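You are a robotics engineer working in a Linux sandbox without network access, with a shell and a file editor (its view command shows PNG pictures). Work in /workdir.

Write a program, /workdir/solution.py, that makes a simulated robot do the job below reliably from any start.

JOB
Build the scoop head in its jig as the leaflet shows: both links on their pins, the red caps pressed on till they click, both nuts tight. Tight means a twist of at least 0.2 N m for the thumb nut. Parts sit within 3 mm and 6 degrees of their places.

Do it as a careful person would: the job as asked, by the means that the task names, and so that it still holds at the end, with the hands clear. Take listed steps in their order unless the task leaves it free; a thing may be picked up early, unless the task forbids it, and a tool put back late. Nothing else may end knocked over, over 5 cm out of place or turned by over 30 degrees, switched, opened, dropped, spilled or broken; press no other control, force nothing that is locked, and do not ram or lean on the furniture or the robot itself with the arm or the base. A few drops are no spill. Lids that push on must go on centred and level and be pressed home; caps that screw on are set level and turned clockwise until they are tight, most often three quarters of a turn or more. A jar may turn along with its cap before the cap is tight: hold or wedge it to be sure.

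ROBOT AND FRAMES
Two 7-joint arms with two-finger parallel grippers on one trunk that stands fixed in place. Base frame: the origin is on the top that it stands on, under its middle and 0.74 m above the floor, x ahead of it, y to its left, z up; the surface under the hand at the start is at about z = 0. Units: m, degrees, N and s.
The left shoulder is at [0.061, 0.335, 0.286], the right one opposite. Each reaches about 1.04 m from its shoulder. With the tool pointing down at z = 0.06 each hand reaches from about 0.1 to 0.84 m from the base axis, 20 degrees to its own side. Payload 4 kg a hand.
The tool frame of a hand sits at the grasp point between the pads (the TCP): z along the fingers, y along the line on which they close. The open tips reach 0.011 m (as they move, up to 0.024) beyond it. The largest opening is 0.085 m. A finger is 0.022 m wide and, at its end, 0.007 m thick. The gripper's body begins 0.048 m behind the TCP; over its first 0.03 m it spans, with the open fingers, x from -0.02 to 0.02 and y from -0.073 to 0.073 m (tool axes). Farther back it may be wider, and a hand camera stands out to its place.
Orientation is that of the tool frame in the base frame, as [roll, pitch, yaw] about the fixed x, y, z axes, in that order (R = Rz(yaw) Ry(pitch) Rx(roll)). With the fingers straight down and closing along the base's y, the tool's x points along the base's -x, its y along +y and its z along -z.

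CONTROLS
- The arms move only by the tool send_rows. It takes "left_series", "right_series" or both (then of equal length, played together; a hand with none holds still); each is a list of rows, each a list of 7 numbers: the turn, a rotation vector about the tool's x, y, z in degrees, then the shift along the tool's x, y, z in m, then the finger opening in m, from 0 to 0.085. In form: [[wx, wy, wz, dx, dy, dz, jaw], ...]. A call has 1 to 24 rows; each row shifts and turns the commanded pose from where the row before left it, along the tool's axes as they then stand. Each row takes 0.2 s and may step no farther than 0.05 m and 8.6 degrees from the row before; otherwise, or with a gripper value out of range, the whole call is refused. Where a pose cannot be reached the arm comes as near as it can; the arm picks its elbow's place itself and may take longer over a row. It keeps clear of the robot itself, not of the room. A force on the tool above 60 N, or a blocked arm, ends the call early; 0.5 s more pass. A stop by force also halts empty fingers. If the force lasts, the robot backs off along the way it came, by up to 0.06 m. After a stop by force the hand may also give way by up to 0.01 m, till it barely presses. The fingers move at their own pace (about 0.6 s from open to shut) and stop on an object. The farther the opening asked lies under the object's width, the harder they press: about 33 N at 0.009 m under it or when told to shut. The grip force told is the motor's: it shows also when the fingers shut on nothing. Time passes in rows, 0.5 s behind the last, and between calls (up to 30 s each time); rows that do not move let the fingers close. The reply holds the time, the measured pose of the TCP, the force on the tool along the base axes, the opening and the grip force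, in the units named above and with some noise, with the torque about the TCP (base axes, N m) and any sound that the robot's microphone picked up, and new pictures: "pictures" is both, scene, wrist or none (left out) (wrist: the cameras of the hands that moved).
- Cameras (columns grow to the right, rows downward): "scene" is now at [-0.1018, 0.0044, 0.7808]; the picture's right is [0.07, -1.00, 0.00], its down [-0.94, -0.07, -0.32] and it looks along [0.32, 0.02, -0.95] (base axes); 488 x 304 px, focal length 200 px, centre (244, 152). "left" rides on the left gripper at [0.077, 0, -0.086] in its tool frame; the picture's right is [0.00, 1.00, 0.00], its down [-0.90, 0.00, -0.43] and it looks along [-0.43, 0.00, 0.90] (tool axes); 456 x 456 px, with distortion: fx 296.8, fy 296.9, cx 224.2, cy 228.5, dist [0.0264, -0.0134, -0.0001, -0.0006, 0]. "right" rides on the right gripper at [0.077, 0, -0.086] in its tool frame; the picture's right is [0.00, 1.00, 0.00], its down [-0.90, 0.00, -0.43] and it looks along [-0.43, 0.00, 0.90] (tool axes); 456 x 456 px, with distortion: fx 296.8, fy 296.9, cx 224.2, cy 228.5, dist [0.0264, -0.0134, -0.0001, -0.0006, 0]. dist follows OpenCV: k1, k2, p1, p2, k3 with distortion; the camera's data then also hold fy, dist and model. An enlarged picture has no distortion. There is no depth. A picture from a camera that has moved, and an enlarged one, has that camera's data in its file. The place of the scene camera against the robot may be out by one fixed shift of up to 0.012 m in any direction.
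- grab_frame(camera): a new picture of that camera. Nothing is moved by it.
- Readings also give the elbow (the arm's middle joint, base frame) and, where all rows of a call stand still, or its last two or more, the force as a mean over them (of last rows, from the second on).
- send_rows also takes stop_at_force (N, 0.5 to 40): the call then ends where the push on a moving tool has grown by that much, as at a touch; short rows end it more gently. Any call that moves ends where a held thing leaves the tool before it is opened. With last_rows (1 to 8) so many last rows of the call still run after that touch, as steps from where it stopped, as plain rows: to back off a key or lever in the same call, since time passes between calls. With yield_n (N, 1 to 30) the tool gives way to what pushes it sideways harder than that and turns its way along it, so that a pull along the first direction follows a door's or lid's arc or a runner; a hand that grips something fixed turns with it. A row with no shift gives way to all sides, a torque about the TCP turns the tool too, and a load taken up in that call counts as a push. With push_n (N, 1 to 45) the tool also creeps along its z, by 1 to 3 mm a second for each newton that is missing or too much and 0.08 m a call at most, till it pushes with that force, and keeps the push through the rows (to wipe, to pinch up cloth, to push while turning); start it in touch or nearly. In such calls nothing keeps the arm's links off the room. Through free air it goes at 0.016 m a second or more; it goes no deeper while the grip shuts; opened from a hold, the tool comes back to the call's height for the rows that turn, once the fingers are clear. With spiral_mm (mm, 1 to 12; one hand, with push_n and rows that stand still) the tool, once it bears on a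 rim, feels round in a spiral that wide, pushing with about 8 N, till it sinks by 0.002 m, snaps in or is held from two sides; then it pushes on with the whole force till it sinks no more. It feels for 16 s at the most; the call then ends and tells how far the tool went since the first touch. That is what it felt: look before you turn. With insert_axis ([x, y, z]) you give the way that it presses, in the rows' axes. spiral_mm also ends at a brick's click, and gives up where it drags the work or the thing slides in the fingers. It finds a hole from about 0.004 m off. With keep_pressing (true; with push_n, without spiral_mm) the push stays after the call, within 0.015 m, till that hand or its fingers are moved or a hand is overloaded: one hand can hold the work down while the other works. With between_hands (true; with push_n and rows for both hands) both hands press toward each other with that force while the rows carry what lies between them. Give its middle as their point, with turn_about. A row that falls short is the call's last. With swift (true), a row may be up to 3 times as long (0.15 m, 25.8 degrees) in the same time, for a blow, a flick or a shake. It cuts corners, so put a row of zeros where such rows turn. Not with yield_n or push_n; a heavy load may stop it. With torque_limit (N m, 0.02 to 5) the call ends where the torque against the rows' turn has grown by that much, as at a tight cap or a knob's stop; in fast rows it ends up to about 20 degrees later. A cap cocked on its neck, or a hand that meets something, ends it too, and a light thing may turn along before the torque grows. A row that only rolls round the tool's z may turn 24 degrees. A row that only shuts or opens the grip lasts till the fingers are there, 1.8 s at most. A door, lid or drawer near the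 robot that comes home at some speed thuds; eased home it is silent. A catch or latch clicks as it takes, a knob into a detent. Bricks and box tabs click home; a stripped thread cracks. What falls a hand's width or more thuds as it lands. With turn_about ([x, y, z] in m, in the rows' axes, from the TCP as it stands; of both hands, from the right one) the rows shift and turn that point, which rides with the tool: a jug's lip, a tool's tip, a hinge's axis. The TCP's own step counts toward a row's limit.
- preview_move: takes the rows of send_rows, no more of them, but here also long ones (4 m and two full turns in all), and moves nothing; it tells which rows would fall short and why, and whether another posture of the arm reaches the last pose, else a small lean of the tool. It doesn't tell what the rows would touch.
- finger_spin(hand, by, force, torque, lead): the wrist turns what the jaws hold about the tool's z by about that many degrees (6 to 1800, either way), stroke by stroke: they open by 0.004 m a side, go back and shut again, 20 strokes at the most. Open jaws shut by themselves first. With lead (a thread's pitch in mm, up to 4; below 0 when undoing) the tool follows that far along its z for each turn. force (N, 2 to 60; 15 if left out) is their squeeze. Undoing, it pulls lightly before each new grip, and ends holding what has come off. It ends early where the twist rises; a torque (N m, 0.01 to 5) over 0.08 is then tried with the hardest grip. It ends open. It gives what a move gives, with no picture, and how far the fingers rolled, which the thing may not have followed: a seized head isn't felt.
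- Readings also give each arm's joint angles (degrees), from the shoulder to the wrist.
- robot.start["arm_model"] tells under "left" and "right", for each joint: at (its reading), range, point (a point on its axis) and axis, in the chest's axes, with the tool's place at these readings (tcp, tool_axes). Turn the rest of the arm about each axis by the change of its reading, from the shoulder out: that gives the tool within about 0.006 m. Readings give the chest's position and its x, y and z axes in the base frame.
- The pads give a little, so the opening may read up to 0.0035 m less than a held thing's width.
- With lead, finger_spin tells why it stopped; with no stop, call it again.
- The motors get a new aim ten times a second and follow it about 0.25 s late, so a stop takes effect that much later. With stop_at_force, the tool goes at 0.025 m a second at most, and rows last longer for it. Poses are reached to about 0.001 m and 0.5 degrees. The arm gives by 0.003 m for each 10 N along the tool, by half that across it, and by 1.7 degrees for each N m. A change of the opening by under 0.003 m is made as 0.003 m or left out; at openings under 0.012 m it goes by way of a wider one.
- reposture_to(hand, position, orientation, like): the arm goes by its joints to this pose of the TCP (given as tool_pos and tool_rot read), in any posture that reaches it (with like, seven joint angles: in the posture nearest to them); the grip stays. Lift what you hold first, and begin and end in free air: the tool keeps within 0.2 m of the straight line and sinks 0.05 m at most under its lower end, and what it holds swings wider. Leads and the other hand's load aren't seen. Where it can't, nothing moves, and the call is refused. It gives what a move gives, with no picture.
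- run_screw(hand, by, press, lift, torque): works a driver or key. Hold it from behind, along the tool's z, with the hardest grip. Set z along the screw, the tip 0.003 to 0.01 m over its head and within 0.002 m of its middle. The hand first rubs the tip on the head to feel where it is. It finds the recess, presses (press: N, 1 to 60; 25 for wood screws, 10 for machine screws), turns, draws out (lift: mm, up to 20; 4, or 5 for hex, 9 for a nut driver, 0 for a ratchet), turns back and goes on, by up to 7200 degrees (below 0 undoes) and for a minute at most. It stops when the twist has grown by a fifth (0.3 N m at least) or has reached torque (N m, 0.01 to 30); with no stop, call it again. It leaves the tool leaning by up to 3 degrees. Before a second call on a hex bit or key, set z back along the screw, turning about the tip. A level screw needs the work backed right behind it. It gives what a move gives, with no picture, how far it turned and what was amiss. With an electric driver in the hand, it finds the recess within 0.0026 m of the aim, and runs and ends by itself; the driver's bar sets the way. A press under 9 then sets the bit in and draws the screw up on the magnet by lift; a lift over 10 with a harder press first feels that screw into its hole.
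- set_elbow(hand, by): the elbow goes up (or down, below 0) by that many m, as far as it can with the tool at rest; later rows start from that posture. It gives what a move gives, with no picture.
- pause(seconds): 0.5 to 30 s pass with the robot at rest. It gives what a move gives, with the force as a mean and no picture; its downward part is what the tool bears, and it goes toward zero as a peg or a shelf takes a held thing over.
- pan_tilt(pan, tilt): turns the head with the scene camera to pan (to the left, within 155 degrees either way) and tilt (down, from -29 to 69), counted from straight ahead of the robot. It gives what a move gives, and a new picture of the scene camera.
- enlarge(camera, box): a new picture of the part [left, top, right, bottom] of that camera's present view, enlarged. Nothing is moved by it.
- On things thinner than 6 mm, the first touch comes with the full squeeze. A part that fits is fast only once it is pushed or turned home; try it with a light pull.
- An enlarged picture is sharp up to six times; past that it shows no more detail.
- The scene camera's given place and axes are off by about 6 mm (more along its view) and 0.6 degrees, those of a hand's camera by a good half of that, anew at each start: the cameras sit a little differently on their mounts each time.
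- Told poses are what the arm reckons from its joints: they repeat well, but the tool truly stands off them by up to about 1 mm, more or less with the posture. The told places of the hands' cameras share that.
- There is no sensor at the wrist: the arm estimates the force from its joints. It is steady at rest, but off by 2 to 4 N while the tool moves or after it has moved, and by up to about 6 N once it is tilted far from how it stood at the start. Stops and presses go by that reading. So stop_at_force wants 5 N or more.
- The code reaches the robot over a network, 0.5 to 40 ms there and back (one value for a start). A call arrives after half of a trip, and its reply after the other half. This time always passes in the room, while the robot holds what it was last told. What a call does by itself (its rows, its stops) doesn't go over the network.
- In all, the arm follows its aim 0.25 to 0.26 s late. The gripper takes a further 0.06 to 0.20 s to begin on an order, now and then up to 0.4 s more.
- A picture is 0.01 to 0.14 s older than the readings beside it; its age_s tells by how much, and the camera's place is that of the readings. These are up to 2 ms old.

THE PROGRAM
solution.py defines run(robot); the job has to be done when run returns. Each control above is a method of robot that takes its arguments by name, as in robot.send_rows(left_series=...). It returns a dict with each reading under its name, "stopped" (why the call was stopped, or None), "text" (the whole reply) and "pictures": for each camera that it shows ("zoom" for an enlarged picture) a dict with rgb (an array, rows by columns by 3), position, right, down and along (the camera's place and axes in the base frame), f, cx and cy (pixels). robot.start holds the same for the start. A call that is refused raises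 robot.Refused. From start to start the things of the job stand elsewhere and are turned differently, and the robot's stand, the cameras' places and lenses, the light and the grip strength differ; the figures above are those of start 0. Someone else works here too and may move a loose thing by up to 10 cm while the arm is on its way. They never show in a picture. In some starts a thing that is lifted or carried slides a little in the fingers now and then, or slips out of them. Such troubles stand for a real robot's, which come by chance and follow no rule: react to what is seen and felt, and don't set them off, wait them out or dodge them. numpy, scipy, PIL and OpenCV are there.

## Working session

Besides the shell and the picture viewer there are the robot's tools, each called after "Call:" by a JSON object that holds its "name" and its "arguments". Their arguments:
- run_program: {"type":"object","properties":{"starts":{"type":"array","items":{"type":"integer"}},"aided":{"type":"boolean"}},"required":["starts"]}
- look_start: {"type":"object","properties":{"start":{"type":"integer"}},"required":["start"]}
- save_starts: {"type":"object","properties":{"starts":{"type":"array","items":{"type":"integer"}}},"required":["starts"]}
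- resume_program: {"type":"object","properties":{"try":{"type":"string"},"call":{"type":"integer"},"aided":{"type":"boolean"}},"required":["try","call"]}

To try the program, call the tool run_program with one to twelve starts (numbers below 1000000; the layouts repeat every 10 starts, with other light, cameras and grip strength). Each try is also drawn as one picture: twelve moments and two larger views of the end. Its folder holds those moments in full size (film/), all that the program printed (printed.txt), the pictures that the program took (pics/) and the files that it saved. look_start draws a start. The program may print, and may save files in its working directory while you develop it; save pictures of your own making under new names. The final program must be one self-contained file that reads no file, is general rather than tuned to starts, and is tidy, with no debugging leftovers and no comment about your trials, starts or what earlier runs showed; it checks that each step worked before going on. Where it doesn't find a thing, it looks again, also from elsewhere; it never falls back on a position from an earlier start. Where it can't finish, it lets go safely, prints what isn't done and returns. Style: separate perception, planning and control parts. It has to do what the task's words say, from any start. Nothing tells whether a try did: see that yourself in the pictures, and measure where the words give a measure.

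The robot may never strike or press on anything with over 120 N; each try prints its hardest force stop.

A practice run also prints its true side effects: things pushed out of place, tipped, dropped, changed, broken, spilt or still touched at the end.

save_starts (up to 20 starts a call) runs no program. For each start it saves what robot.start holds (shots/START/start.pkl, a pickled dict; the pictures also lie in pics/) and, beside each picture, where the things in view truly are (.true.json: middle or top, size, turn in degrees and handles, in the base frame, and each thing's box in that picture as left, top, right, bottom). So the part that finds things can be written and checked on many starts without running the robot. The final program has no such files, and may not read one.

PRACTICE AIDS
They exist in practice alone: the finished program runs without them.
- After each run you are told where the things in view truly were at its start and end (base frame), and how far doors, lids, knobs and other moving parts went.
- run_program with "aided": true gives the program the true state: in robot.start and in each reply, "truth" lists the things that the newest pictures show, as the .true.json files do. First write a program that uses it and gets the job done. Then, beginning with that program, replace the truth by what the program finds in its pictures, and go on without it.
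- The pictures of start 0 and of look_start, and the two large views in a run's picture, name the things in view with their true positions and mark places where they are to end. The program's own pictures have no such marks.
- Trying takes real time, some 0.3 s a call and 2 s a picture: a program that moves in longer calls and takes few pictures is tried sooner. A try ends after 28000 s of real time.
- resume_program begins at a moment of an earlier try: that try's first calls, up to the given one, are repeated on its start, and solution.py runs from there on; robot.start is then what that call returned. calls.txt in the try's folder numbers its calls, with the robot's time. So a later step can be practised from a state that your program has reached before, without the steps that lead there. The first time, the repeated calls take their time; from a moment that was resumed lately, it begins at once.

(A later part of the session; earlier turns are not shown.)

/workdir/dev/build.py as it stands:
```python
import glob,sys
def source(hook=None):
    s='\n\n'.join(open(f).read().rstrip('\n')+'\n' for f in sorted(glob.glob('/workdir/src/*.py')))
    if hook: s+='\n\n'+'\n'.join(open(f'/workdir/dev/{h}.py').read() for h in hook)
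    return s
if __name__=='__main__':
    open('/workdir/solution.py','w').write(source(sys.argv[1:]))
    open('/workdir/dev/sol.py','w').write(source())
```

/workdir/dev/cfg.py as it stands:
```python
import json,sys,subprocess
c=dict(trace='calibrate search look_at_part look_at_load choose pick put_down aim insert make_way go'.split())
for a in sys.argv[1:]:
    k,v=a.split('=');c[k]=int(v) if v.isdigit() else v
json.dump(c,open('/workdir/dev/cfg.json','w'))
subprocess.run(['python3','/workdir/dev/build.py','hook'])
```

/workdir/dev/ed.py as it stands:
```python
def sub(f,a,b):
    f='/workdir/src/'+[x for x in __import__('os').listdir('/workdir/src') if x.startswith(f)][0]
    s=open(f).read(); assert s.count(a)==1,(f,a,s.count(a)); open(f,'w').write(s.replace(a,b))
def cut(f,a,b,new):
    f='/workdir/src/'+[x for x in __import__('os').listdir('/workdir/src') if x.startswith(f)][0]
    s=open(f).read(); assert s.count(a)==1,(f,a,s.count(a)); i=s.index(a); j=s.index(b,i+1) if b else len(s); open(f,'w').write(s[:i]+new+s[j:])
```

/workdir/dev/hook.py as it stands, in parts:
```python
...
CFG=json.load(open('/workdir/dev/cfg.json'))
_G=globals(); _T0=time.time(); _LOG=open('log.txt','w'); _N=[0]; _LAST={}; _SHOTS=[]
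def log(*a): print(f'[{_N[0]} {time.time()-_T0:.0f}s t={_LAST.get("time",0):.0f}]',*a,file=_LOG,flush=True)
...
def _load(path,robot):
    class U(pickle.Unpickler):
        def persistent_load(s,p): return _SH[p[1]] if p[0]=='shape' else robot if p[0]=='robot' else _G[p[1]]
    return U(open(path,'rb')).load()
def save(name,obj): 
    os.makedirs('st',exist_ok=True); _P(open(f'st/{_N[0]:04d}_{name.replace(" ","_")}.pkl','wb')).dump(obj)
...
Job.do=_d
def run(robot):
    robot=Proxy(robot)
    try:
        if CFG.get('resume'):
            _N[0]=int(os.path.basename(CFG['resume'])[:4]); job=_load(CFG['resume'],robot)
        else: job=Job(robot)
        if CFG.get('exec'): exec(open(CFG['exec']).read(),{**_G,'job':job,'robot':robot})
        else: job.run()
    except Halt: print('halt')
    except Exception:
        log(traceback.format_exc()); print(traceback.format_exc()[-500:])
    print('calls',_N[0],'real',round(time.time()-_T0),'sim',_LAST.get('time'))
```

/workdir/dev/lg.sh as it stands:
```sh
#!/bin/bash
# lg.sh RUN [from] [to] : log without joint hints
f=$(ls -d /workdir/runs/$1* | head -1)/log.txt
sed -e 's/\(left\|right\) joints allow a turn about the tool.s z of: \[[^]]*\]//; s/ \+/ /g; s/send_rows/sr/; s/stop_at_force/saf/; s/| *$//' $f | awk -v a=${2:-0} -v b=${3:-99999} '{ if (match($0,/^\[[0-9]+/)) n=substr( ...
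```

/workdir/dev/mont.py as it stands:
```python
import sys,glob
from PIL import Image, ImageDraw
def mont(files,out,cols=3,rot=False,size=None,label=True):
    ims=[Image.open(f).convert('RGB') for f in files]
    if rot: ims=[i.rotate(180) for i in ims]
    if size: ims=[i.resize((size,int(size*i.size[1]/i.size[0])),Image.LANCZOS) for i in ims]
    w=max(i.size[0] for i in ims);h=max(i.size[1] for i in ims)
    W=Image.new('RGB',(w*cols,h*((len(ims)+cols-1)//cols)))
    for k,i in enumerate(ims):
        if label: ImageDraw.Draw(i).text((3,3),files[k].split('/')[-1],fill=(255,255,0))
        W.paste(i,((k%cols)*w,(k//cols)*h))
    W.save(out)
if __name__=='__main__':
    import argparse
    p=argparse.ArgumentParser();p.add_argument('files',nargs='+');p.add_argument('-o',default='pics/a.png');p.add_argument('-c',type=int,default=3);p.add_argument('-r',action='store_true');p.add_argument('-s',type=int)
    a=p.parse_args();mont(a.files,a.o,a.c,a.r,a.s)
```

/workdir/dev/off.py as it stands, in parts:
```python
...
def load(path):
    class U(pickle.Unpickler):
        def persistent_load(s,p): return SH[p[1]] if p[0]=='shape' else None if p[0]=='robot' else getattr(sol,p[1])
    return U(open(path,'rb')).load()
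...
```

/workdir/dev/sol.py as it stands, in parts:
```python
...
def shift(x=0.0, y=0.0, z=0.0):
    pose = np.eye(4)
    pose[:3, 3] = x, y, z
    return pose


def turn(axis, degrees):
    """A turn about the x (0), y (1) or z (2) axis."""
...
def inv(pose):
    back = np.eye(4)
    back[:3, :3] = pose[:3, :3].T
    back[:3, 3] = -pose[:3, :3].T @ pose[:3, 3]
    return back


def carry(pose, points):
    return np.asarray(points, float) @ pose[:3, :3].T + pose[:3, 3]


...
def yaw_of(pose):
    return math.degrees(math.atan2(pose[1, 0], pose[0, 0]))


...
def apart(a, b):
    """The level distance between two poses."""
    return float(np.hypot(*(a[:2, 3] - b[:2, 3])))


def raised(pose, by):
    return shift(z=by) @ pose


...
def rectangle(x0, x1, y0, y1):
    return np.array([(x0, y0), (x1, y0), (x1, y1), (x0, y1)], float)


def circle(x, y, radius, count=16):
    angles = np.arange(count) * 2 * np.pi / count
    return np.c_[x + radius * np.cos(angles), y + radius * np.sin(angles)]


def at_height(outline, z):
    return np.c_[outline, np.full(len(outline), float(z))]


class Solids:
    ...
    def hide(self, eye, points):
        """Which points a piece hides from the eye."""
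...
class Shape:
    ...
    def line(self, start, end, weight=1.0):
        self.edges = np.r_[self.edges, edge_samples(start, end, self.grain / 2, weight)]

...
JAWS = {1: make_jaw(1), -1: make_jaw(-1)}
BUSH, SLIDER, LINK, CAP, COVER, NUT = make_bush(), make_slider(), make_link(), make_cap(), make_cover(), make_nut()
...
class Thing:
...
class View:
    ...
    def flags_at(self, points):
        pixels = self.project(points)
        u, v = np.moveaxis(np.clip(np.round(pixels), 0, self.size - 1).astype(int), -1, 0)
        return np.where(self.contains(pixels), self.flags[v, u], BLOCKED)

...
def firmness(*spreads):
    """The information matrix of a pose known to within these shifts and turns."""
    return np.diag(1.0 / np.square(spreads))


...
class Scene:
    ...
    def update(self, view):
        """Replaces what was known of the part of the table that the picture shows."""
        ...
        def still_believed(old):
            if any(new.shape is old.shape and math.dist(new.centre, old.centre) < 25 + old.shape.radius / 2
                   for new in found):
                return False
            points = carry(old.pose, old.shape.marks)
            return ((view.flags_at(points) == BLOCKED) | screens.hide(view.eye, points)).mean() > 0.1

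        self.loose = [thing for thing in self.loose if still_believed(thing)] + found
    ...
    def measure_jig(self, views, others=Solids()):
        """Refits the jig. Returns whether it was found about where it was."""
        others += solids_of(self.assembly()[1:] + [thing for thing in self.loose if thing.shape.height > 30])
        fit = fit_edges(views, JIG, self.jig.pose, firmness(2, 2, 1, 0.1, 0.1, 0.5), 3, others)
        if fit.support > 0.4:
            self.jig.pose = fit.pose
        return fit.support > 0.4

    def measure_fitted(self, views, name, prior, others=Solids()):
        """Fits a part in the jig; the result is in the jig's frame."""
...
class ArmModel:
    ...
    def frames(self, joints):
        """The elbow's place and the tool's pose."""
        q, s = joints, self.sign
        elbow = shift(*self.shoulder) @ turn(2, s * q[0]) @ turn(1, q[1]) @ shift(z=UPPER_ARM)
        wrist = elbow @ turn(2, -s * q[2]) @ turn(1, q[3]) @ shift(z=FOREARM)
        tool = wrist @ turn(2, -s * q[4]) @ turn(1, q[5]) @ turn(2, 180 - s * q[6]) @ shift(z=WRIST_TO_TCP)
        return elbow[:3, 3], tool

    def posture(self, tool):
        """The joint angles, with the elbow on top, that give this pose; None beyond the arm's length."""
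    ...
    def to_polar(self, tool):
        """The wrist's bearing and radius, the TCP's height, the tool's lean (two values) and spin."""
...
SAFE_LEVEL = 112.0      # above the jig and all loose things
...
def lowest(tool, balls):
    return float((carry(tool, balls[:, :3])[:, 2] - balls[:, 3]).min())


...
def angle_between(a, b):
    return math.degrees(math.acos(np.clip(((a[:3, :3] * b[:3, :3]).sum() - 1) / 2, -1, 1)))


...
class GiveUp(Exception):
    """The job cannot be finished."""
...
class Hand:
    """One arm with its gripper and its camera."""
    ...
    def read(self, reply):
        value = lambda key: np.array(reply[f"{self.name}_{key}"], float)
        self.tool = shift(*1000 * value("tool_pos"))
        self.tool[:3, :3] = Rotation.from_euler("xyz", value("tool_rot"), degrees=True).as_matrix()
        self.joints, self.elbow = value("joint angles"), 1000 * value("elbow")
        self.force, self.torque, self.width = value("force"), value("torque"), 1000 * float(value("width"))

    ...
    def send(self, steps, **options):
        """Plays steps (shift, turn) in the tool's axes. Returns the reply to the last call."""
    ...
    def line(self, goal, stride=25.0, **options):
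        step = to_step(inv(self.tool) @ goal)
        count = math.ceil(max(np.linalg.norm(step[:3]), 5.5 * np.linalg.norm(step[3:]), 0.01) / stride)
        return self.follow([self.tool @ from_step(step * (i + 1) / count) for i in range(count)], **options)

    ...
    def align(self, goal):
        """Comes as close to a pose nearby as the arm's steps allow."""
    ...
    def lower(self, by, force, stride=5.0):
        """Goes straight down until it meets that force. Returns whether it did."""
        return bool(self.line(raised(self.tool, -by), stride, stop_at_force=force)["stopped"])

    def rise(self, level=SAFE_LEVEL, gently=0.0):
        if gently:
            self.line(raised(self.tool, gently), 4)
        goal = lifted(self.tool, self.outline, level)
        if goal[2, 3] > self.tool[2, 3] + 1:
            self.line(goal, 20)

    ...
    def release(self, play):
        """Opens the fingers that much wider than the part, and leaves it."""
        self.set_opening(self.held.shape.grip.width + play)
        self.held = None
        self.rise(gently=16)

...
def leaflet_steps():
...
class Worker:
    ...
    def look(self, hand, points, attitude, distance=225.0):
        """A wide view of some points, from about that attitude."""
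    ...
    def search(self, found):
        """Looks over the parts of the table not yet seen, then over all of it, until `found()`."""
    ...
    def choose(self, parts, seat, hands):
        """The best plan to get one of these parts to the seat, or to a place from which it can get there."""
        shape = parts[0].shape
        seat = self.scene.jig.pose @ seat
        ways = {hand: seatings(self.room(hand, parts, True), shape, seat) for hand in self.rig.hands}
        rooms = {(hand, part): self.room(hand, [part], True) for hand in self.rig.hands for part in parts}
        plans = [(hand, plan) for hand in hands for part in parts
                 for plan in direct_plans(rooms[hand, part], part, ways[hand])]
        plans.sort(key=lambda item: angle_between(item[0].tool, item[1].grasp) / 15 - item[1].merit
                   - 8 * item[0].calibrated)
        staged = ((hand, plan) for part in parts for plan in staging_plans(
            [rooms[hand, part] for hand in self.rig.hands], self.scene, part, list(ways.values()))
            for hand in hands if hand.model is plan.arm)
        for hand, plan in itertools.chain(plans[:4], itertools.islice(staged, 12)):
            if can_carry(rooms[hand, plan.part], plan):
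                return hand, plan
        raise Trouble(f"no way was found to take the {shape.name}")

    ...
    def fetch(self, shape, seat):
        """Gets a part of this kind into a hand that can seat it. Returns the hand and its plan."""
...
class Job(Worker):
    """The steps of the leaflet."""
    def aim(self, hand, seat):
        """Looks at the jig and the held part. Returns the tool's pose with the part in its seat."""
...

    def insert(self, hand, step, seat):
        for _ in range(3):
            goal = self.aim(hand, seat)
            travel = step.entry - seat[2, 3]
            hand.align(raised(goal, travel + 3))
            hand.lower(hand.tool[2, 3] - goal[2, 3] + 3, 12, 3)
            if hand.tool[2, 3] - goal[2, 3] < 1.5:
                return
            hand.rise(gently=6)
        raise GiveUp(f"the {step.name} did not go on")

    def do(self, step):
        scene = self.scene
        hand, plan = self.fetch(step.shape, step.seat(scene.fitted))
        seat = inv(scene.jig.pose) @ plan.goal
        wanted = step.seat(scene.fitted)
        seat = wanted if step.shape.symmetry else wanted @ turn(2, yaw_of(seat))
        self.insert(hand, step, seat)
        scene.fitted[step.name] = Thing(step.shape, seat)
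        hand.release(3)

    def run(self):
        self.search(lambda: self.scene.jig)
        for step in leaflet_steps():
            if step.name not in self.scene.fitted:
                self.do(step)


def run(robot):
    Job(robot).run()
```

```bash
cd /workdir/runs/014_start0/ov; python3 ../../../dev/mont.py 0045_left_jaw.png 0060_left_jaw.png 0061_jig.png 0042_scene.png 0083_jig.png 0090_scene.png -c 3 -s 520 -o /workdir/pics/a.png
```

```text
(no output)
```

View /workdir/pics/a.png

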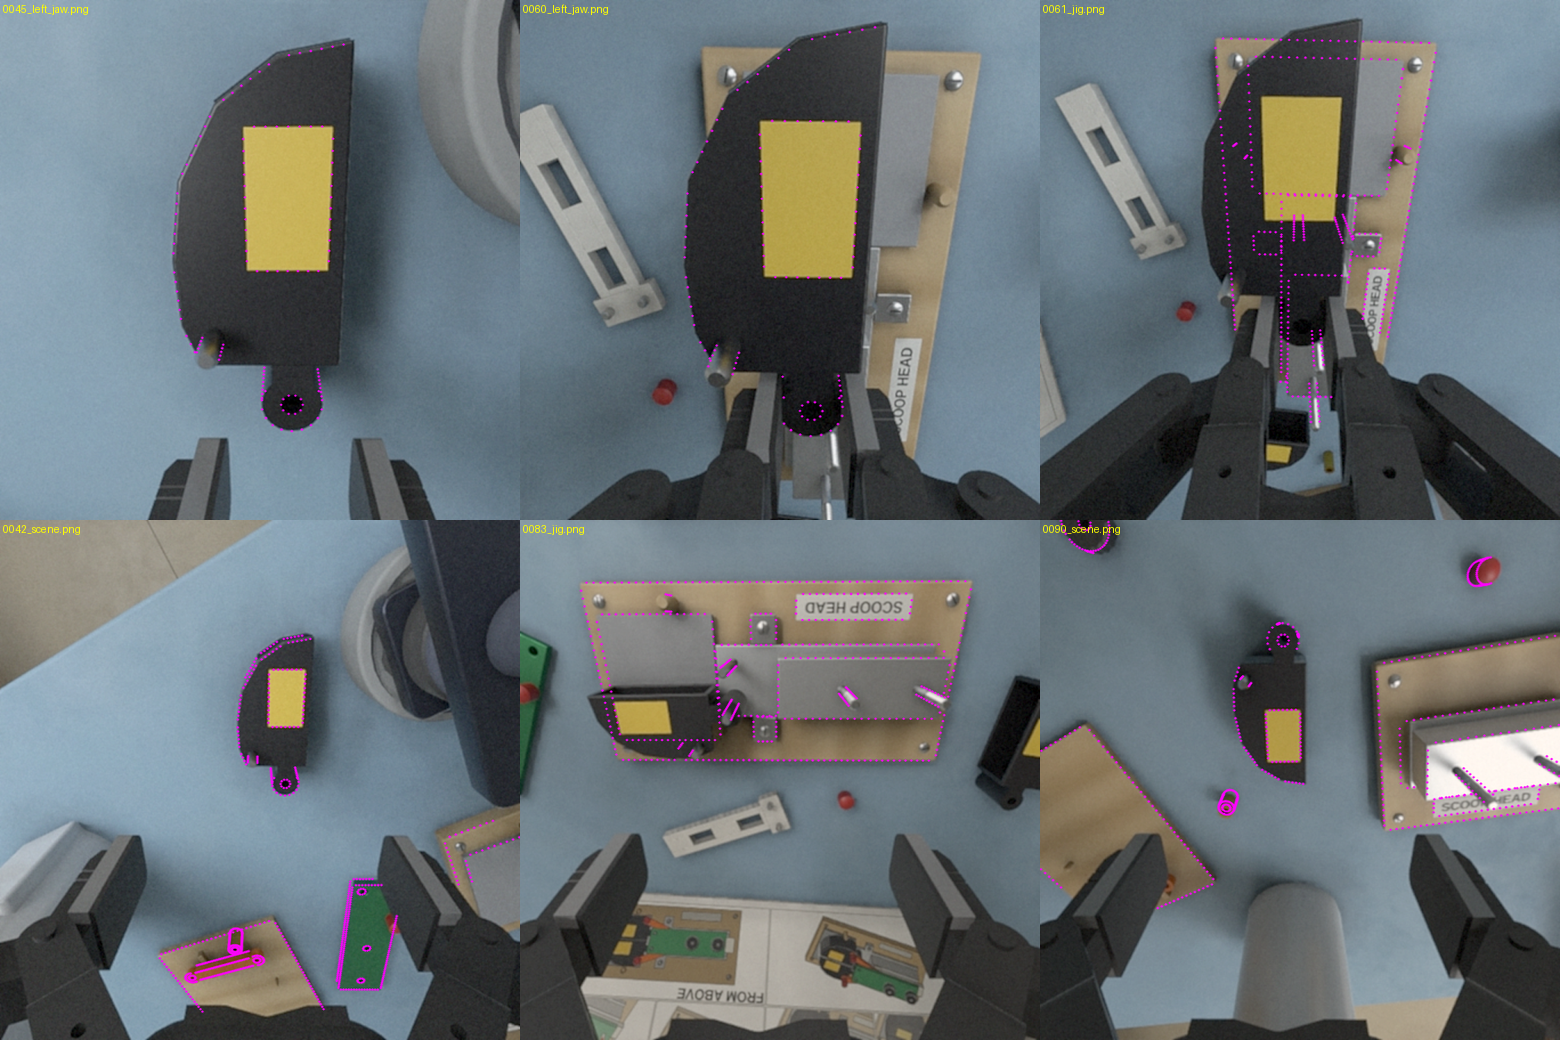

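```bash
cd /workdir/dev; python3 - <<'E'
from ed import *
sub('30','''            points = carry(old.pose, old.shape.marks)
            return ((view.flags_at(points) == BLOCKED) | screens.hide(view.eye, points)).mean() > 0.1
''','''            points = np.r_[carry(old.pose, old.shape.marks), old.centre + at_height(circle(0, 0, 22, 12), 0)]
            return ((view.flags_at(points) == BLOCKED) | screens.hide(view.eye, points)).mean() > 0.05
''')
sub('70','''        plans.sort(key=lambda item: angle_between(item[0].tool, item[1].grasp) / 15 - item[1].merit
                   - 8 * item[0].calibrated)
''','''        plans.sort(key=lambda item: effort(*item) - item[1].merit)
''')
sub('70','''        shape = parts[0].shape
        seat = self.scene.jig.pose @ seat
''','''        def effort(hand, plan):
            spins = [hand.model.to_polar(pose)[5] for pose in (hand.tool, plan.grasp, plan.goal @ plan.hold)]
            return (abs(np.diff(spins)).sum() / 20 + apart(plan.grasp, shift(*hand.model.shoulder)) / 60
                    + 6 * hand.waiting + 6 * (not hand.calibrated))

        shape = parts[0].shape
        seat = self.scene.jig.pose @ seat
''')
cut('70','    def insert(self, hand, step, seat):','def run(robot)','''    def insert(self, hand, step, seat):
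        for _ in range(3):
            goal = self.aim(hand, seat)
            hand.align(raised(goal, step.entry - seat[2, 3] + 3))
            for _ in range(3):
                hand.lower(hand.tool[2, 3] - goal[2, 3] + 3, 12, 3)
                if hand.tool[2, 3] - goal[2, 3] < 1.5:
                    return
                hand.send([np.zeros(6)] * 2, push_n=10, spiral_mm=3)
            hand.rise(gently=6)
        raise GiveUp(f"the {step.name} did not go on")

    def inspect(self, hand, step):
        """Looks at the assembly and measures the parts that can still move."""
        scene = self.scene
        view = self.look(hand, carry(scene.jig.pose, at_height(rectangle(-90, 40, -25, 25), 60)), hand.tool, 190)
        scene.measure_jig([view])
        for name, part in scene.fitted.items():
            if part.shape in JAWS.values():
                part.pose = scene.measure_fitted([view], name, firmness(0.15, 0.15, 0.3, 0.1, 0.1, 2)).pose
            elif part.shape is SLIDER:
                part.pose = scene.measure_fitted([view], name, firmness(3, 0.4, 0.3, 0.1, 0.1, 0.5)).pose
            elif name == step.name:
                scene.measure_fitted([view], name, firmness(1, 1, 1, 0.3, 0.3, 1))

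    def do(self, step):
        scene = self.scene
        hand, plan = self.fetch(step.shape, step.seat(scene.fitted))
        seat = inv(scene.jig.pose) @ plan.goal
        wanted = step.seat(scene.fitted)
        seat = wanted if step.shape.symmetry else wanted @ turn(2, yaw_of(seat))
        self.finish(hand, step, seat)

    def finish(self, hand, step, seat):
        scene = self.scene
        self.insert(hand, step, seat)
        if step.shape is SLIDER:
            hand.line(scene.jig.pose @ shift(3.8, 0, 0.5) @ inv(scene.jig.pose) @ hand.tool, 2)
            seat = shift(3.8) @ seat
        scene.fitted[step.name] = Thing(step.shape, seat)
        hand.release(3 if step.shape in JAWS.values() else 6)
        self.inspect(hand, step)

    def recover(self):
        for hand in self.rig.hands:
            hand.rise(gently=8 * (lowest(hand.tool, hand.outline) < SAFE_LEVEL - 5))

    def run(self):
        self.search(lambda: self.scene.jig)
        for step in leaflet_steps():
            for _ in range(5):
                if step.name in self.scene.fitted:
                    break
                try:
                    self.do(step)
                except Trouble as trouble:
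                    print(f"{step.name}: {trouble}")
                    self.recover()
            else:
                raise GiveUp(f"the {step.name} is not in its place")


''')
E
python3 - <<'E'
s=open('/workdir/dev/hook.py').read()
s=s.replace("""def run(robot):
    robot=Proxy""","""_fin=Job.finish
def _f(s,hand,step,seat):
    save('held_'+step.name,(s,hand,step.name,seat))
    if step.name==CFG.get('hold'): raise Halt
    return _fin(s,hand,step,seat)
Job.finish=_f
_tidy=Hand.tidy_posture
def _t(s,room):
    p=s.model.posture(s.tool)
    if p is not None and abs(s.joints-p).max()>=15: log('    drift',np.round(s.joints-p),'q',np.round(s.joints),'elbow',round(math.dist(s.elbow,s.model.frames(p)[0])))
    return _tidy(s,room)
Hand.tidy_posture=_t
def run(robot):
    robot=Proxy""")
s=s.replace("""job=_load(CFG['resume'],robot)
""","""job=_load(CFG['resume'],robot)
            if isinstance(job,tuple):
                job,hand,name,seat=job; step=[x for x in leaflet_steps() if x.name==name][0]
                _G.update(hand=hand,step=step,seat=seat)
                if not CFG.get('exec'):
                    try: job.finish(hand,step,seat)
                    except Trouble: job.recover()
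""")
open('/workdir/dev/hook.py','w').write(s)
E
cd ..; python3 dev/cfg.py "hold=left cap" resume=/workdir/runs/014_start0/st/0066_job_right_jaw.pkl; ls runs/014_start0/st | grep job; sed -n 64,68p runs/014_start0/calls.txt
```

```text
0016_job_left_jaw.pkl
0066_job_right_jaw.pkl
64 90.5 s send_rows
65 92.0 s send_rows
66 93.1 s send_rows
67 95.1 s reposture_to
68 98.6 s send_rows
```

Call:
{"name": "resume_program", "arguments": {"try": "014_start0", "call": 66}}

```text
start 0: the program ran to its end; ended at 359 s after 102 calls; force stops 0; side effects: sh jaw0 is still touched; picture: runs/015_start0/film.png
truly, at the start (base frame, m): scoop jaw middle [0.278, 0.311, 0.029], turned -98.0 degrees; scoop jaw middle [0.003, -0.108, 0.029], turned -117.0 degrees; link middle [0.212, -0.262, 0.019], turned -94.0 degrees; slider middle [0.367, 0.056, 0.009], turned -160.0 degrees; cover plate middle [0.258, -0.123, 0.004], turned -117.0 degrees; pin cap middle [0.336, 0.169, 0.007], turned -156.0 degrees; thumb nut middle [0.394, 0.396, 0.009], turned -18.0 degrees; pin cap middle [0.236, -0.092, 0.015], turned 13.0 degrees; thumb nut middle [0.413, -0.381, 0.009], turned -111.0 degrees; scoop leaflet middle [0.559, 0.092, 0.133], turned -94.0 degrees; parts board middle [0.181, 0.483, 0.009], turned -70.0 degrees; insulating tape middle [0.622, 0.545, 0.01], turned -90.0 degrees
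truly, at the end (base frame, m): scoop jaw middle [0.201, 0.034, 0.142], turned -3.0 degrees; scoop jaw middle [0.251, 0.033, 0.051], turned 0.0 degrees; bush middle [0.187, -0.236, 0.018], turned 25.0 degrees; link middle [0.212, -0.262, 0.019], turned -94.0 degrees; slider middle [0.367, 0.056, 0.009], turned -160.0 degrees; cover plate middle [0.258, -0.123, 0.004], turned -117.0 degrees; pin cap middle [0.336, 0.169, 0.007], turned -156.0 degrees; thumb nut middle [0.394, 0.396, 0.009], turned -18.0 degrees; thumb nut middle [0.413, -0.381, 0.009], turned -111.0 degrees; parts board middle [0.181, 0.483, 0.009], turned -70.0 degrees; scoop leaflet middle [0.559, 0.092, 0.133], turned -94.0 degrees; parts board middle [0.269, -0.265, 0.009], turned -94.0 degrees
right jaw: the right jaw has moved
.py", line 1856, in do
    self.finish(hand, step, seat)
    ~~~~~~~~~~~^^^^^^^^^^^^^^^^^^
  File "solution.py", line 1987, in _f
    return _fin(s,hand,step,seat)
  File "solution.py", line 1860, in finish
    self.insert(hand, step, seat)
    ~~~~~~~~~~~^^^^^^^^^^^^^^^^^^
  File "solution.py", line 1961, in g
    try: r=f(s,*a,**k)
           ~^^^^^^^^^^
  File "solution.py", line 1835, in insert
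    raise GiveUp(f"the {step.name} did not go on")
<run_path>.GiveUp: the right jaw did not go on

calls 168 real 527 sim 359.4
```

```bash
cd /workdir; W=420 dev/lg.sh 015 120 | grep -v '^ *File\|\^\^' | head -120;  dev/lg.sh 015 | grep drift
```

```text
[120 169s t=183] . sr r 3 [384.4 186. 90.6] [179.9 -0.2 -59.7] w 30.1 F [ 0.6 -0.7 0.3] 
[121 170s t=183] fit right jaw [118, 121] (383.3,188.3,-0.2 yaw 119.7 lean 0.3) d [ 0.05 0.05 -0.18 0.02 0.35 -0.35] sup 0.91
[121 170s t=183] fit right jaw [118, 121] (383.6,187.4,0.9 yaw 119.7 lean 0.9) d [ 1.09 0.17 -7.06 0.19 0.92 -0.37] sup 0.92
[122 171s t=184] . sr r 1 [385.5 184.8 92.3] [179.7 -0.7 -60.2] w 30.1 F [-0.8 1.4 -0.7] 
[123 171s t=185] . sr r 1 [385.5 185.9 92.6] [179.7 -0.7 -60.2] w 30.1 F [0. 0.4 0. ] 
[124 173s t=187] . sr r 9 {'saf': 8} [385.1 186.6 52.5] [179.7 -0.7 -60.2] w 30.1 F [-0.6 -0.8 1.8] 
[125 174s t=188] . sr r 1 [385.1 186.5 52.5] [179.7 -0.7 -60.2] w 18.0 F [-0.2 -0.3 2.2] 
[126 175s t=189] . sr r 2 [384.8 186. 60.3] [179.7 -0.7 -60.2] w 18.0 F [ 0.3 -1.1 -1.5] 
[127 177s t=191] . sr r 6 [384.8 186.6 164.8] [179.7 -0.7 -60.2] w 18.0 F [0.6 1. 0.1] 
[127 177s t=191] insert right right jaw (0.0,-14.0,21.3 yaw -1.2 lean 0.0)
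[127 177s t=191] aim right (0.0,-14.0,21.3 yaw -1.2 lean 0.0)
[127 177s t=191] go right (213.1,77.5,163.6 yaw 88.9 lean 179.9)
[128 180s t=194] . sr r 12 [292.2 138.5 164.3] [179.4 0.1 14.2] w 18.0 F [1.1 0.5 0.3] 
[128 180s t=194] drift [-10. 1. -17. -0. 12. 1. -9.] q [ 54. 38. -17. 82. 12. 63. -59.] elbow 52
[129 182s t=195] . reposture_to r [292.4 138.9 164.3] [179.4 0.1 14.1] w 18.0 F [ 0.1 -0.7 0.1] 
[130 185s t=198] . sr r 12 [212.7 77. 163.6] [180. 0.1 88.8] w 18.0 F [0.9 0.9 0.7] 
[130 185s t=198] drift [-15. 2. -21. -1. 12. 1. -11.] q [ 54. 28. -21. 100. 12. 54. 8.] elbow 57
[131 188s t=200] . reposture_to r [212.5 76.7 163.7] [-180. 0. 88.9] w 18.0 F [2.3 1. 0.4] 
[131 188s t=200] look_at_load right
[132 189s t=200] fit right jaw [132] (212.1,74.1,111.8 yaw -90.9 lean 0.1) d [ 0.52 -0.37 -0.37 0.04 -0.35 0.24] sup 0.88
[133 190s t=200] fit jig [133] (226.6,75.0,-0.6 yaw -89.9 lean 0.1) d [ 0.2 -0.46 -0.06 0.03 0. 0.03] sup 0.95
[134 192s t=201] . sr r 4 [212.4 77.8 132.3] [-179.9 0. 88.4] w 18.0 F [-0.3 0.9 -0.3] 
[135 192s t=202] . sr r 1 [213.2 77.8 132.3] [-179.9 0. 88.9] w 18.0 F [0.5 0.9 0.2] 
[136 198s t=206] . sr r 21 {'saf': 12} [212.7 78.7 80.3] [179.8 -0.1 88.9] w 18.0 F [-0.6 -1.2 2.5] | stopped in row 20 (right hand): the force on the tool changed by as much as was asked; the commanded pose now lies on the row's line, as far along as the tool got
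[137 225s t=224] . sr r 2 {'push_n': 10, 'spiral_mm': 3} [212.3 78.8 79.9] [179.2 1.1 88.6] w 18.0 F [ 1.5 -1.6 6.3] | the right tool went since the first touch: [-0.0007, 0.0004, -0.0003]
[138 227s t=225] . sr r 4 {'saf': 12} [212.2 78.6 79.9] [179. 1.1 88.6] w 18.0 F [ 0.5 -1.3 1.7] | stopped in row 3 (right hand): the force on the tool changed by as much as was asked; the commanded pose now lies on the row's line, as far along as the tool got
[139 237s t=231] . sr r 2 {'push_n': 10, 'spiral_mm': 3} [212.3 77.9 79.7] [178.7 -0.5 87.6] w 18.0 F [0.6 1.3 1. ] | the right tool went since the first touch: [0.0, -0.001, -0.0001] stopped in row 2 (right hand): it sank and bears again, or is held from two sides; the commanded pose is now the measured one
[140 239s t=233] . sr r 4 {'saf': 12} [212.1 78. 79.6] [178.4 -0.4 87.6] w 18.0 F [-1.2 0.8 1. ] | stopped in row 4 (right hand): the force on the tool changed by as much as was asked; the commanded pose now lies on the row's line, as far along as the tool got
[141 276s t=250] . sr r 2 {'push_n': 10, 'spiral_mm': 3} [211.3 78.6 79.2] [177.1 0.1 88.3] w 18.0 F [ 5.8 -9.4 9.4] | the right tool went since the first touch: [-0.0006, 0.0005, -0.0005]
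[142 279s t=251] . sr r 2 [211.5 78.6 79.8] [177.5 0.2 87.5] w 18.0 F [ 6.8 -4. -3.2] 
[143 282s t=252] . sr r 5 [207.6 82. 166.9] [177.7 -0.4 87.8] w 18.0 F [-0.1 1.3 -1.4] 
[143 282s t=252] aim right (0.0,-14.0,21.3 yaw -1.2 lean 0.0)
[143 282s t=252] go right (213.0,77.5,164.0 yaw 88.7 lean 179.8)
[144 283s t=253] . sr r 1 [212.9 77.6 163.8] [179.7 -0.2 88.8] w 18.0 F [-0.5 0. -0.5] 
[144 283s t=253] look_at_load right
[145 284s t=253] fit right jaw [145] (212.5,74.4,111.6 yaw -90.2 lean 0.6) d [ 0.71 -0.24 -0.31 -0.07 -0.58 0.84] sup 0.84
[146 285s t=253] fit jig [146] (226.8,75.4,-0.8 yaw -89.9 lean 0.1) d [-0.34 0.14 -0.22 0.03 -0. -0. ] sup 0.96
[147 288s t=254] . sr r 4 [213. 77.7 132.3] [-179.8 -0.7 87.8] w 18.0 F [ 0.1 -0.1 1.3] 
[148 296s t=259] . sr r 21 {'saf': 12} [213. 78.2 80.2] [-179.8 -0.7 87.8] w 18.0 F [ 0.6 -1.4 1.8] | stopped in row 21 (right hand): the force on the tool changed by as much as was asked; the commanded pose now lies on the row's line, as far along as the tool got
[149 335s t=276] . sr r 2 {'push_n': 10, 'spiral_mm': 3} [212.1 78.5 79.5] [178.5 0. 88.5] w 18.0 F [-2.9 -0.9 9.1] | the right tool went since the first touch: [-0.0007, 0.0005, -0.0006]
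[150 339s t=278] . sr r 4 {'saf': 12} [211.9 78.2 79.5] [178.2 0. 89.1] w 18.0 F [-1.6 -0.2 1.4] | stopped in row 4 (right hand): the force on the tool changed by as much as was asked; the commanded pose now lies on the row's line, as far along as the tool got
[151 380s t=295] . sr r 2 {'push_n': 10, 'spiral_mm': 3} [211.6 78.9 79.2] [176.9 0.8 86.2] w 18.0 F [-0.4 0. 1.9] | the right tool went since the first touch: [-0.0008, 0.0007, -0.0006] stopped in row 2 (right hand): it sank and bears again, or is held from two sides; the commanded pose is now the measured one
[152 384s t=296] . sr r 4 {'saf': 12} [211.6 78.9 79.2] [176.9 0.8 86.2] w 18.0 F [0.3 0.7 1. ] | stopped in row 4 (right hand): the force on the tool changed by as much as was asked; the commanded pose now lies on the row's line, as far along as the tool got
[153 400s t=303] . sr r 2 {'push_n': 10, 'spiral_mm': 3} [211.8 78.1 79.3] [177. -0.1 86.3] w 18.0 F [-0.1 2.1 1.2] | the right tool went since the first touch: [0.0001, -0.0008, 0.0001] stopped in row 2 (right hand): it sank and bears again, or is held from two sides; the commanded pose is now the measured one
[154 402s t=304] . sr r 2 [211.6 78.3 84.8] [177. -0.1 86.3] w 18.0 F [-0.4 1.8 -1.1] 
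[155 405s t=306] . sr r 5 [211.5 78.5 165.6] [176.9 -0.2 86.3] w 18.0 F [-1.4 -0.5 -0.8] 
[155 405s t=306] aim right (0.0,-14.0,21.3 yaw -1.2 lean 0.0)
[155 405s t=306] go right (213.4,78.0,164.3 yaw 87.9 lean 179.2)
[156 407s t=306] . sr r 1 [213.8 77.8 164.6] [179.8 -0.6 88.1] w 18.0 F [-0.6 -0.2 0.1] 
[156 407s t=306] look_at_load right
[157 408s t=306] fit right jaw [157] (213.3,75.3,111.8 yaw -90.1 lean 1.3) d [-0.23 -0.01 -0.6 -0.21 1.33 0.85] sup 0.83
[158 409s t=306] fit jig [158] (227.0,75.3,-0.7 yaw -89.9 lean 0.1) d [0.06 0.19 0.15 0.03 0.01 0.01] sup 0.97
[159 412s t=308] . sr r 4 [212.8 78.6 132.6] [179.6 0.8 86.6] w 18.0 F [ 0.7 -0.8 -0.4] 
[160 413s t=309] . sr r 1 [213.1 78.6 133.2] [179.6 0.8 87.1] w 18.0 F [-0.9 0.8 -1.3] 
[161 422s t=313] . sr r 21 {'saf': 12} [213. 78.6 80.2] [179.3 0.6 87.1] w 18.0 F [-0.1 -0.9 1.9] | stopped in row 21 (right hand): the force on the tool changed by as much as was asked; the commanded pose now lies on the row's line, as far along as the tool got
[162 465s t=330] . sr r 2 {'push_n': 10, 'spiral_mm': 3} [211.9 78.7 79.3] [177.9 1.2 88.3] w 18.0 F [-2.1 -1.8 9.2] | the right tool went since the first touch: [-0.0012, 0.0, -0.0007]
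[163 468s t=332] . sr r 3 {'saf': 12} [212.1 78.7 79.5] [178. 1.1 87.5] w 18.0 F [0.3 2.1 2.2] | stopped in row 3 (right hand): the force on the tool changed by as much as was asked; the commanded pose now lies on the row's line, as far along as the tool got
[164 505s t=349] . sr r 2 {'push_n': 10, 'spiral_mm': 3} [212.5 79.6 79.4] [177.8 2.4 84.3] w 18.0 F [-2.1 -0.1 6.8] | the right tool went since the first touch: [0.0004, 0.0012, 0.0]
[165 509s t=350] . sr r 4 {'saf': 12} [212.5 79.2 79.6] [178. 2.1 85.1] w 18.0 F [-1.1 0.5 0.5] | stopped in row 4 (right hand): the force on the tool changed by as much as was asked; the commanded pose now lies on the row's line, as far along as the tool got
[166 523s t=357] . sr r 2 {'push_n': 10, 'spiral_mm': 3} [212.2 78.6 79.3] [177.6 1.1 84.6] w 18.0 F [1.7 1.8 0.9] | the right tool went since the first touch: [-0.0003, -0.0007, -0.0001] stopped in row 2 (right hand): it sank and bears again, or is held from two sides; the commanded pose is now the measured one
[167 524s t=358] . sr r 2 [212. 78.6 85.1] [177.7 1.1 84.5] w 18.0 F [ 0. -0.1 -1. ] 
[168 527s t=359] . sr r 5 [211.4 78.5 166.2] [177.6 1.1 84.5] w 18.0 F [-1.6 -0.2 -0.4] 
[168 527s t=359] !! GiveUp the right jaw did not go on
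[168 527s t=359] Traceback (most recent call last):
 else: job.run()
 self.do(step)
 return _do(s,step)
 self.finish(hand, step, seat)
 return _fin(s,hand,step,seat)
 self.insert(hand, step, seat)
 try: r=f(s,*a,**k)
 raise GiveUp(f"the {step.name} did not go on")
<run_path>.GiveUp: the right jaw did not go on

[66 84s t=0] drift [22. -1. 23. 1. -0. 0. 1.] q [-53. 0. 23. 116. -0. 64. 1.] elbow 3
[68 88s t=98] drift [26. -0. 29. 1. -5. 0. 6.] q [ 15. 7. 29. 122. -4. 52. 23.] elbow 19
[70 92s t=103] drift [36. -1. 36. 1. 0. -0. 0.] q [-39. -0. 36. 116. 0. 64. 0.] elbow 4
[71 94s t=105] drift [22. -1. 23. 1. -0. 0. 1.] q [-53. 0. 23. 116. -0. 64. 1.] elbow 3
[74 102s t=115] drift [-17. 2. -25. -1. 13. 1. -12.] q [ 56. 28. -25. 93. 13. 62. -84.] elbow 64
[77 107s t=119] drift [-18. 2. -24. -1. 13. -3. -12.] q [ 31. 26. -24. 107. -11. 49. 18.] elbow 60
[79 110s t=123] drift [-21. 3. -29. -1. 15. -9. -14.] q [ 7. 29. -29. 119. -35. 39. 116.] elbow 81
[86 120s t=133] drift [ 11. 1. 22. 1. -16. 1. 11.] q [ 81. 43. 22. 68. -16. 72. 38.] elbow 49
[88 124s t=138] drift [ 6. 0. 20. 1. -17. 1. 7.] q [ 79. 57. 20. 42. -17. 84. -74.] elbow 32
[116 165s t=179] drift [ 6. 0. 17. 1. -14. 1. 7.] q [ 68. 54. 17. 47. -14. 80. -115.] elbow 31
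[128 180s t=194] drift [-10. 1. -17. -0. 12. 1. -9.] q [ 54. 38. -17. 82. 12. 63. -59.] elbow 52
[130 185s t=198] drift [-15. 2. -21. -1. 12. 1. -11.] q [ 54. 28. -21. 100. 12. 54. 8.] elbow 57
```

```bash
cd /workdir/dev; cat > t1.py <<'E'
from off import *
S=pickle.load(open('/workdir/runs/007_start0/shots.pkl','rb'))
for i,s in enumerate(S): 
    if i>15: print(i,s['tag'],s['hand'],round(s['f']),s['tool_pos'],[k for k in s if k not in('rgb','position','right','down','along','f','cx','cy','tag','hand','tool_pos','tool_R','joints','keys')])
im=cv2.imread('/workdir/runs/007_start0/pics/087_zoom.png')
im=(255*(im/255.)**.45).astype(np.uint8)
cv2.imwrite('/workdir/pics/a.png',cv2.resize(im[60:290,20:380],None,fx=4,fy=4,interpolation=cv2.INTER_CUBIC))
E
python3 t1.py; tail -30 ../runs/007_start0/solution.py
```

```text
16 jig right 447 [0.2 0.2 0.2] ['age_s']
17 B right 1035 [0.2 0.2 0.2] ['age_s']
18 jig right 347 [0.2 0.2 0.2] ['age_s']
19 B right 762 [0.2 0.2 0.2] ['age_s']
20 jig right 481 [0.2 0.  0.3] ['age_s']
21 B right 1094 [0.2 0.  0.3] ['age_s']
22 grip left 758 [0.3 0.2 0.3] ['age_s']
23 grip left 758 [0.3 0.2 0.3] ['age_s']
24 grip left 758 [0.3 0.2 0.3] ['age_s']
25 grip left 758 [0.3 0.2 0.3] ['age_s']
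26 grip left 758 [0.3 0.2 0.3] ['age_s']
27 grip left 758 [0.3 0.2 0.3] ['age_s']
        R=down(yaw)@ry(tilt)
        mv(robot,H,lookp(c+[*sh,0],dist,R,8),R);LAST.update(robot.pause(seconds=0.5))
        zoom(robot,H,c,0.15,'jig');zoom(robot,H,c+[0,-0.02,0.02],0.06,'B')
    dump()
    mv(robot,H,[0.3,-0.1,0.2],down(0))
    mv(robot,H,[0.3,-0.5,0.2],down(-30))
    mv(robot,H,[0.1,-0.6,0.12],down(-80))
    mv(robot,H,[0.3,-0.55,0.12],down(-30))
    mv(robot,H,[0.31,-0.3,0.12],down(0))
    mv(robot,H,[0.28,-0.3,0.12],down(0))
    mv(robot,H,[0.22,-0.3,0.12],down(0))
    mv(robot,H,[0.22,-0.3,0.12],down(0)@ry(-20))
    mv(robot,H,[0.2,-0.1,0.12],down(60))
    r=mv(robot,H,[0.02,-0.1,0.14],down(0));print(r['text'])
    mv(robot,H,[0.25,-0.1,0.2],down(0))
    mv(robot,H,[0.33,0.0,0.2],down(90))
    mv(robot,H,[0.33,0.0,0.2],down(180))
    r=mv(robot,H,[0.33,0.0,0.2],down(260));print(r['text'])
    mv(robot,H,[0.33,0.0,0.2],down(180))
    # the left camera looks at the right gripper
    R=down(-90)@ry(-55)
    mv(robot,'left',[0.35,0.35,0.3],down(90))
    mv(robot,'left',[0.35,0.35,0.3],down(0))
    mv(robot,'left',[0.35,0.35,0.3],down(90))
    R=down(90)@ry(-64.5)
    mv(robot,'left',lookp([0.33,0,0.28],0.33,R,25.5),R)
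    for yaw,j in ((180,0.085),(90,0.085),(90,0.05),(90,0.03),(90,0.012),(90,0.0)):
        mv(robot,H,[0.33,0.0,0.2],down(yaw),j);send(robot,H,[[0,0,0,0,0,0,j]]*4);print(LAST['right_width'])
        zoom(robot,'left',[0.33,0,0.26],0.1,'grip');robot.grab_frame(camera='right')
    dump()
```

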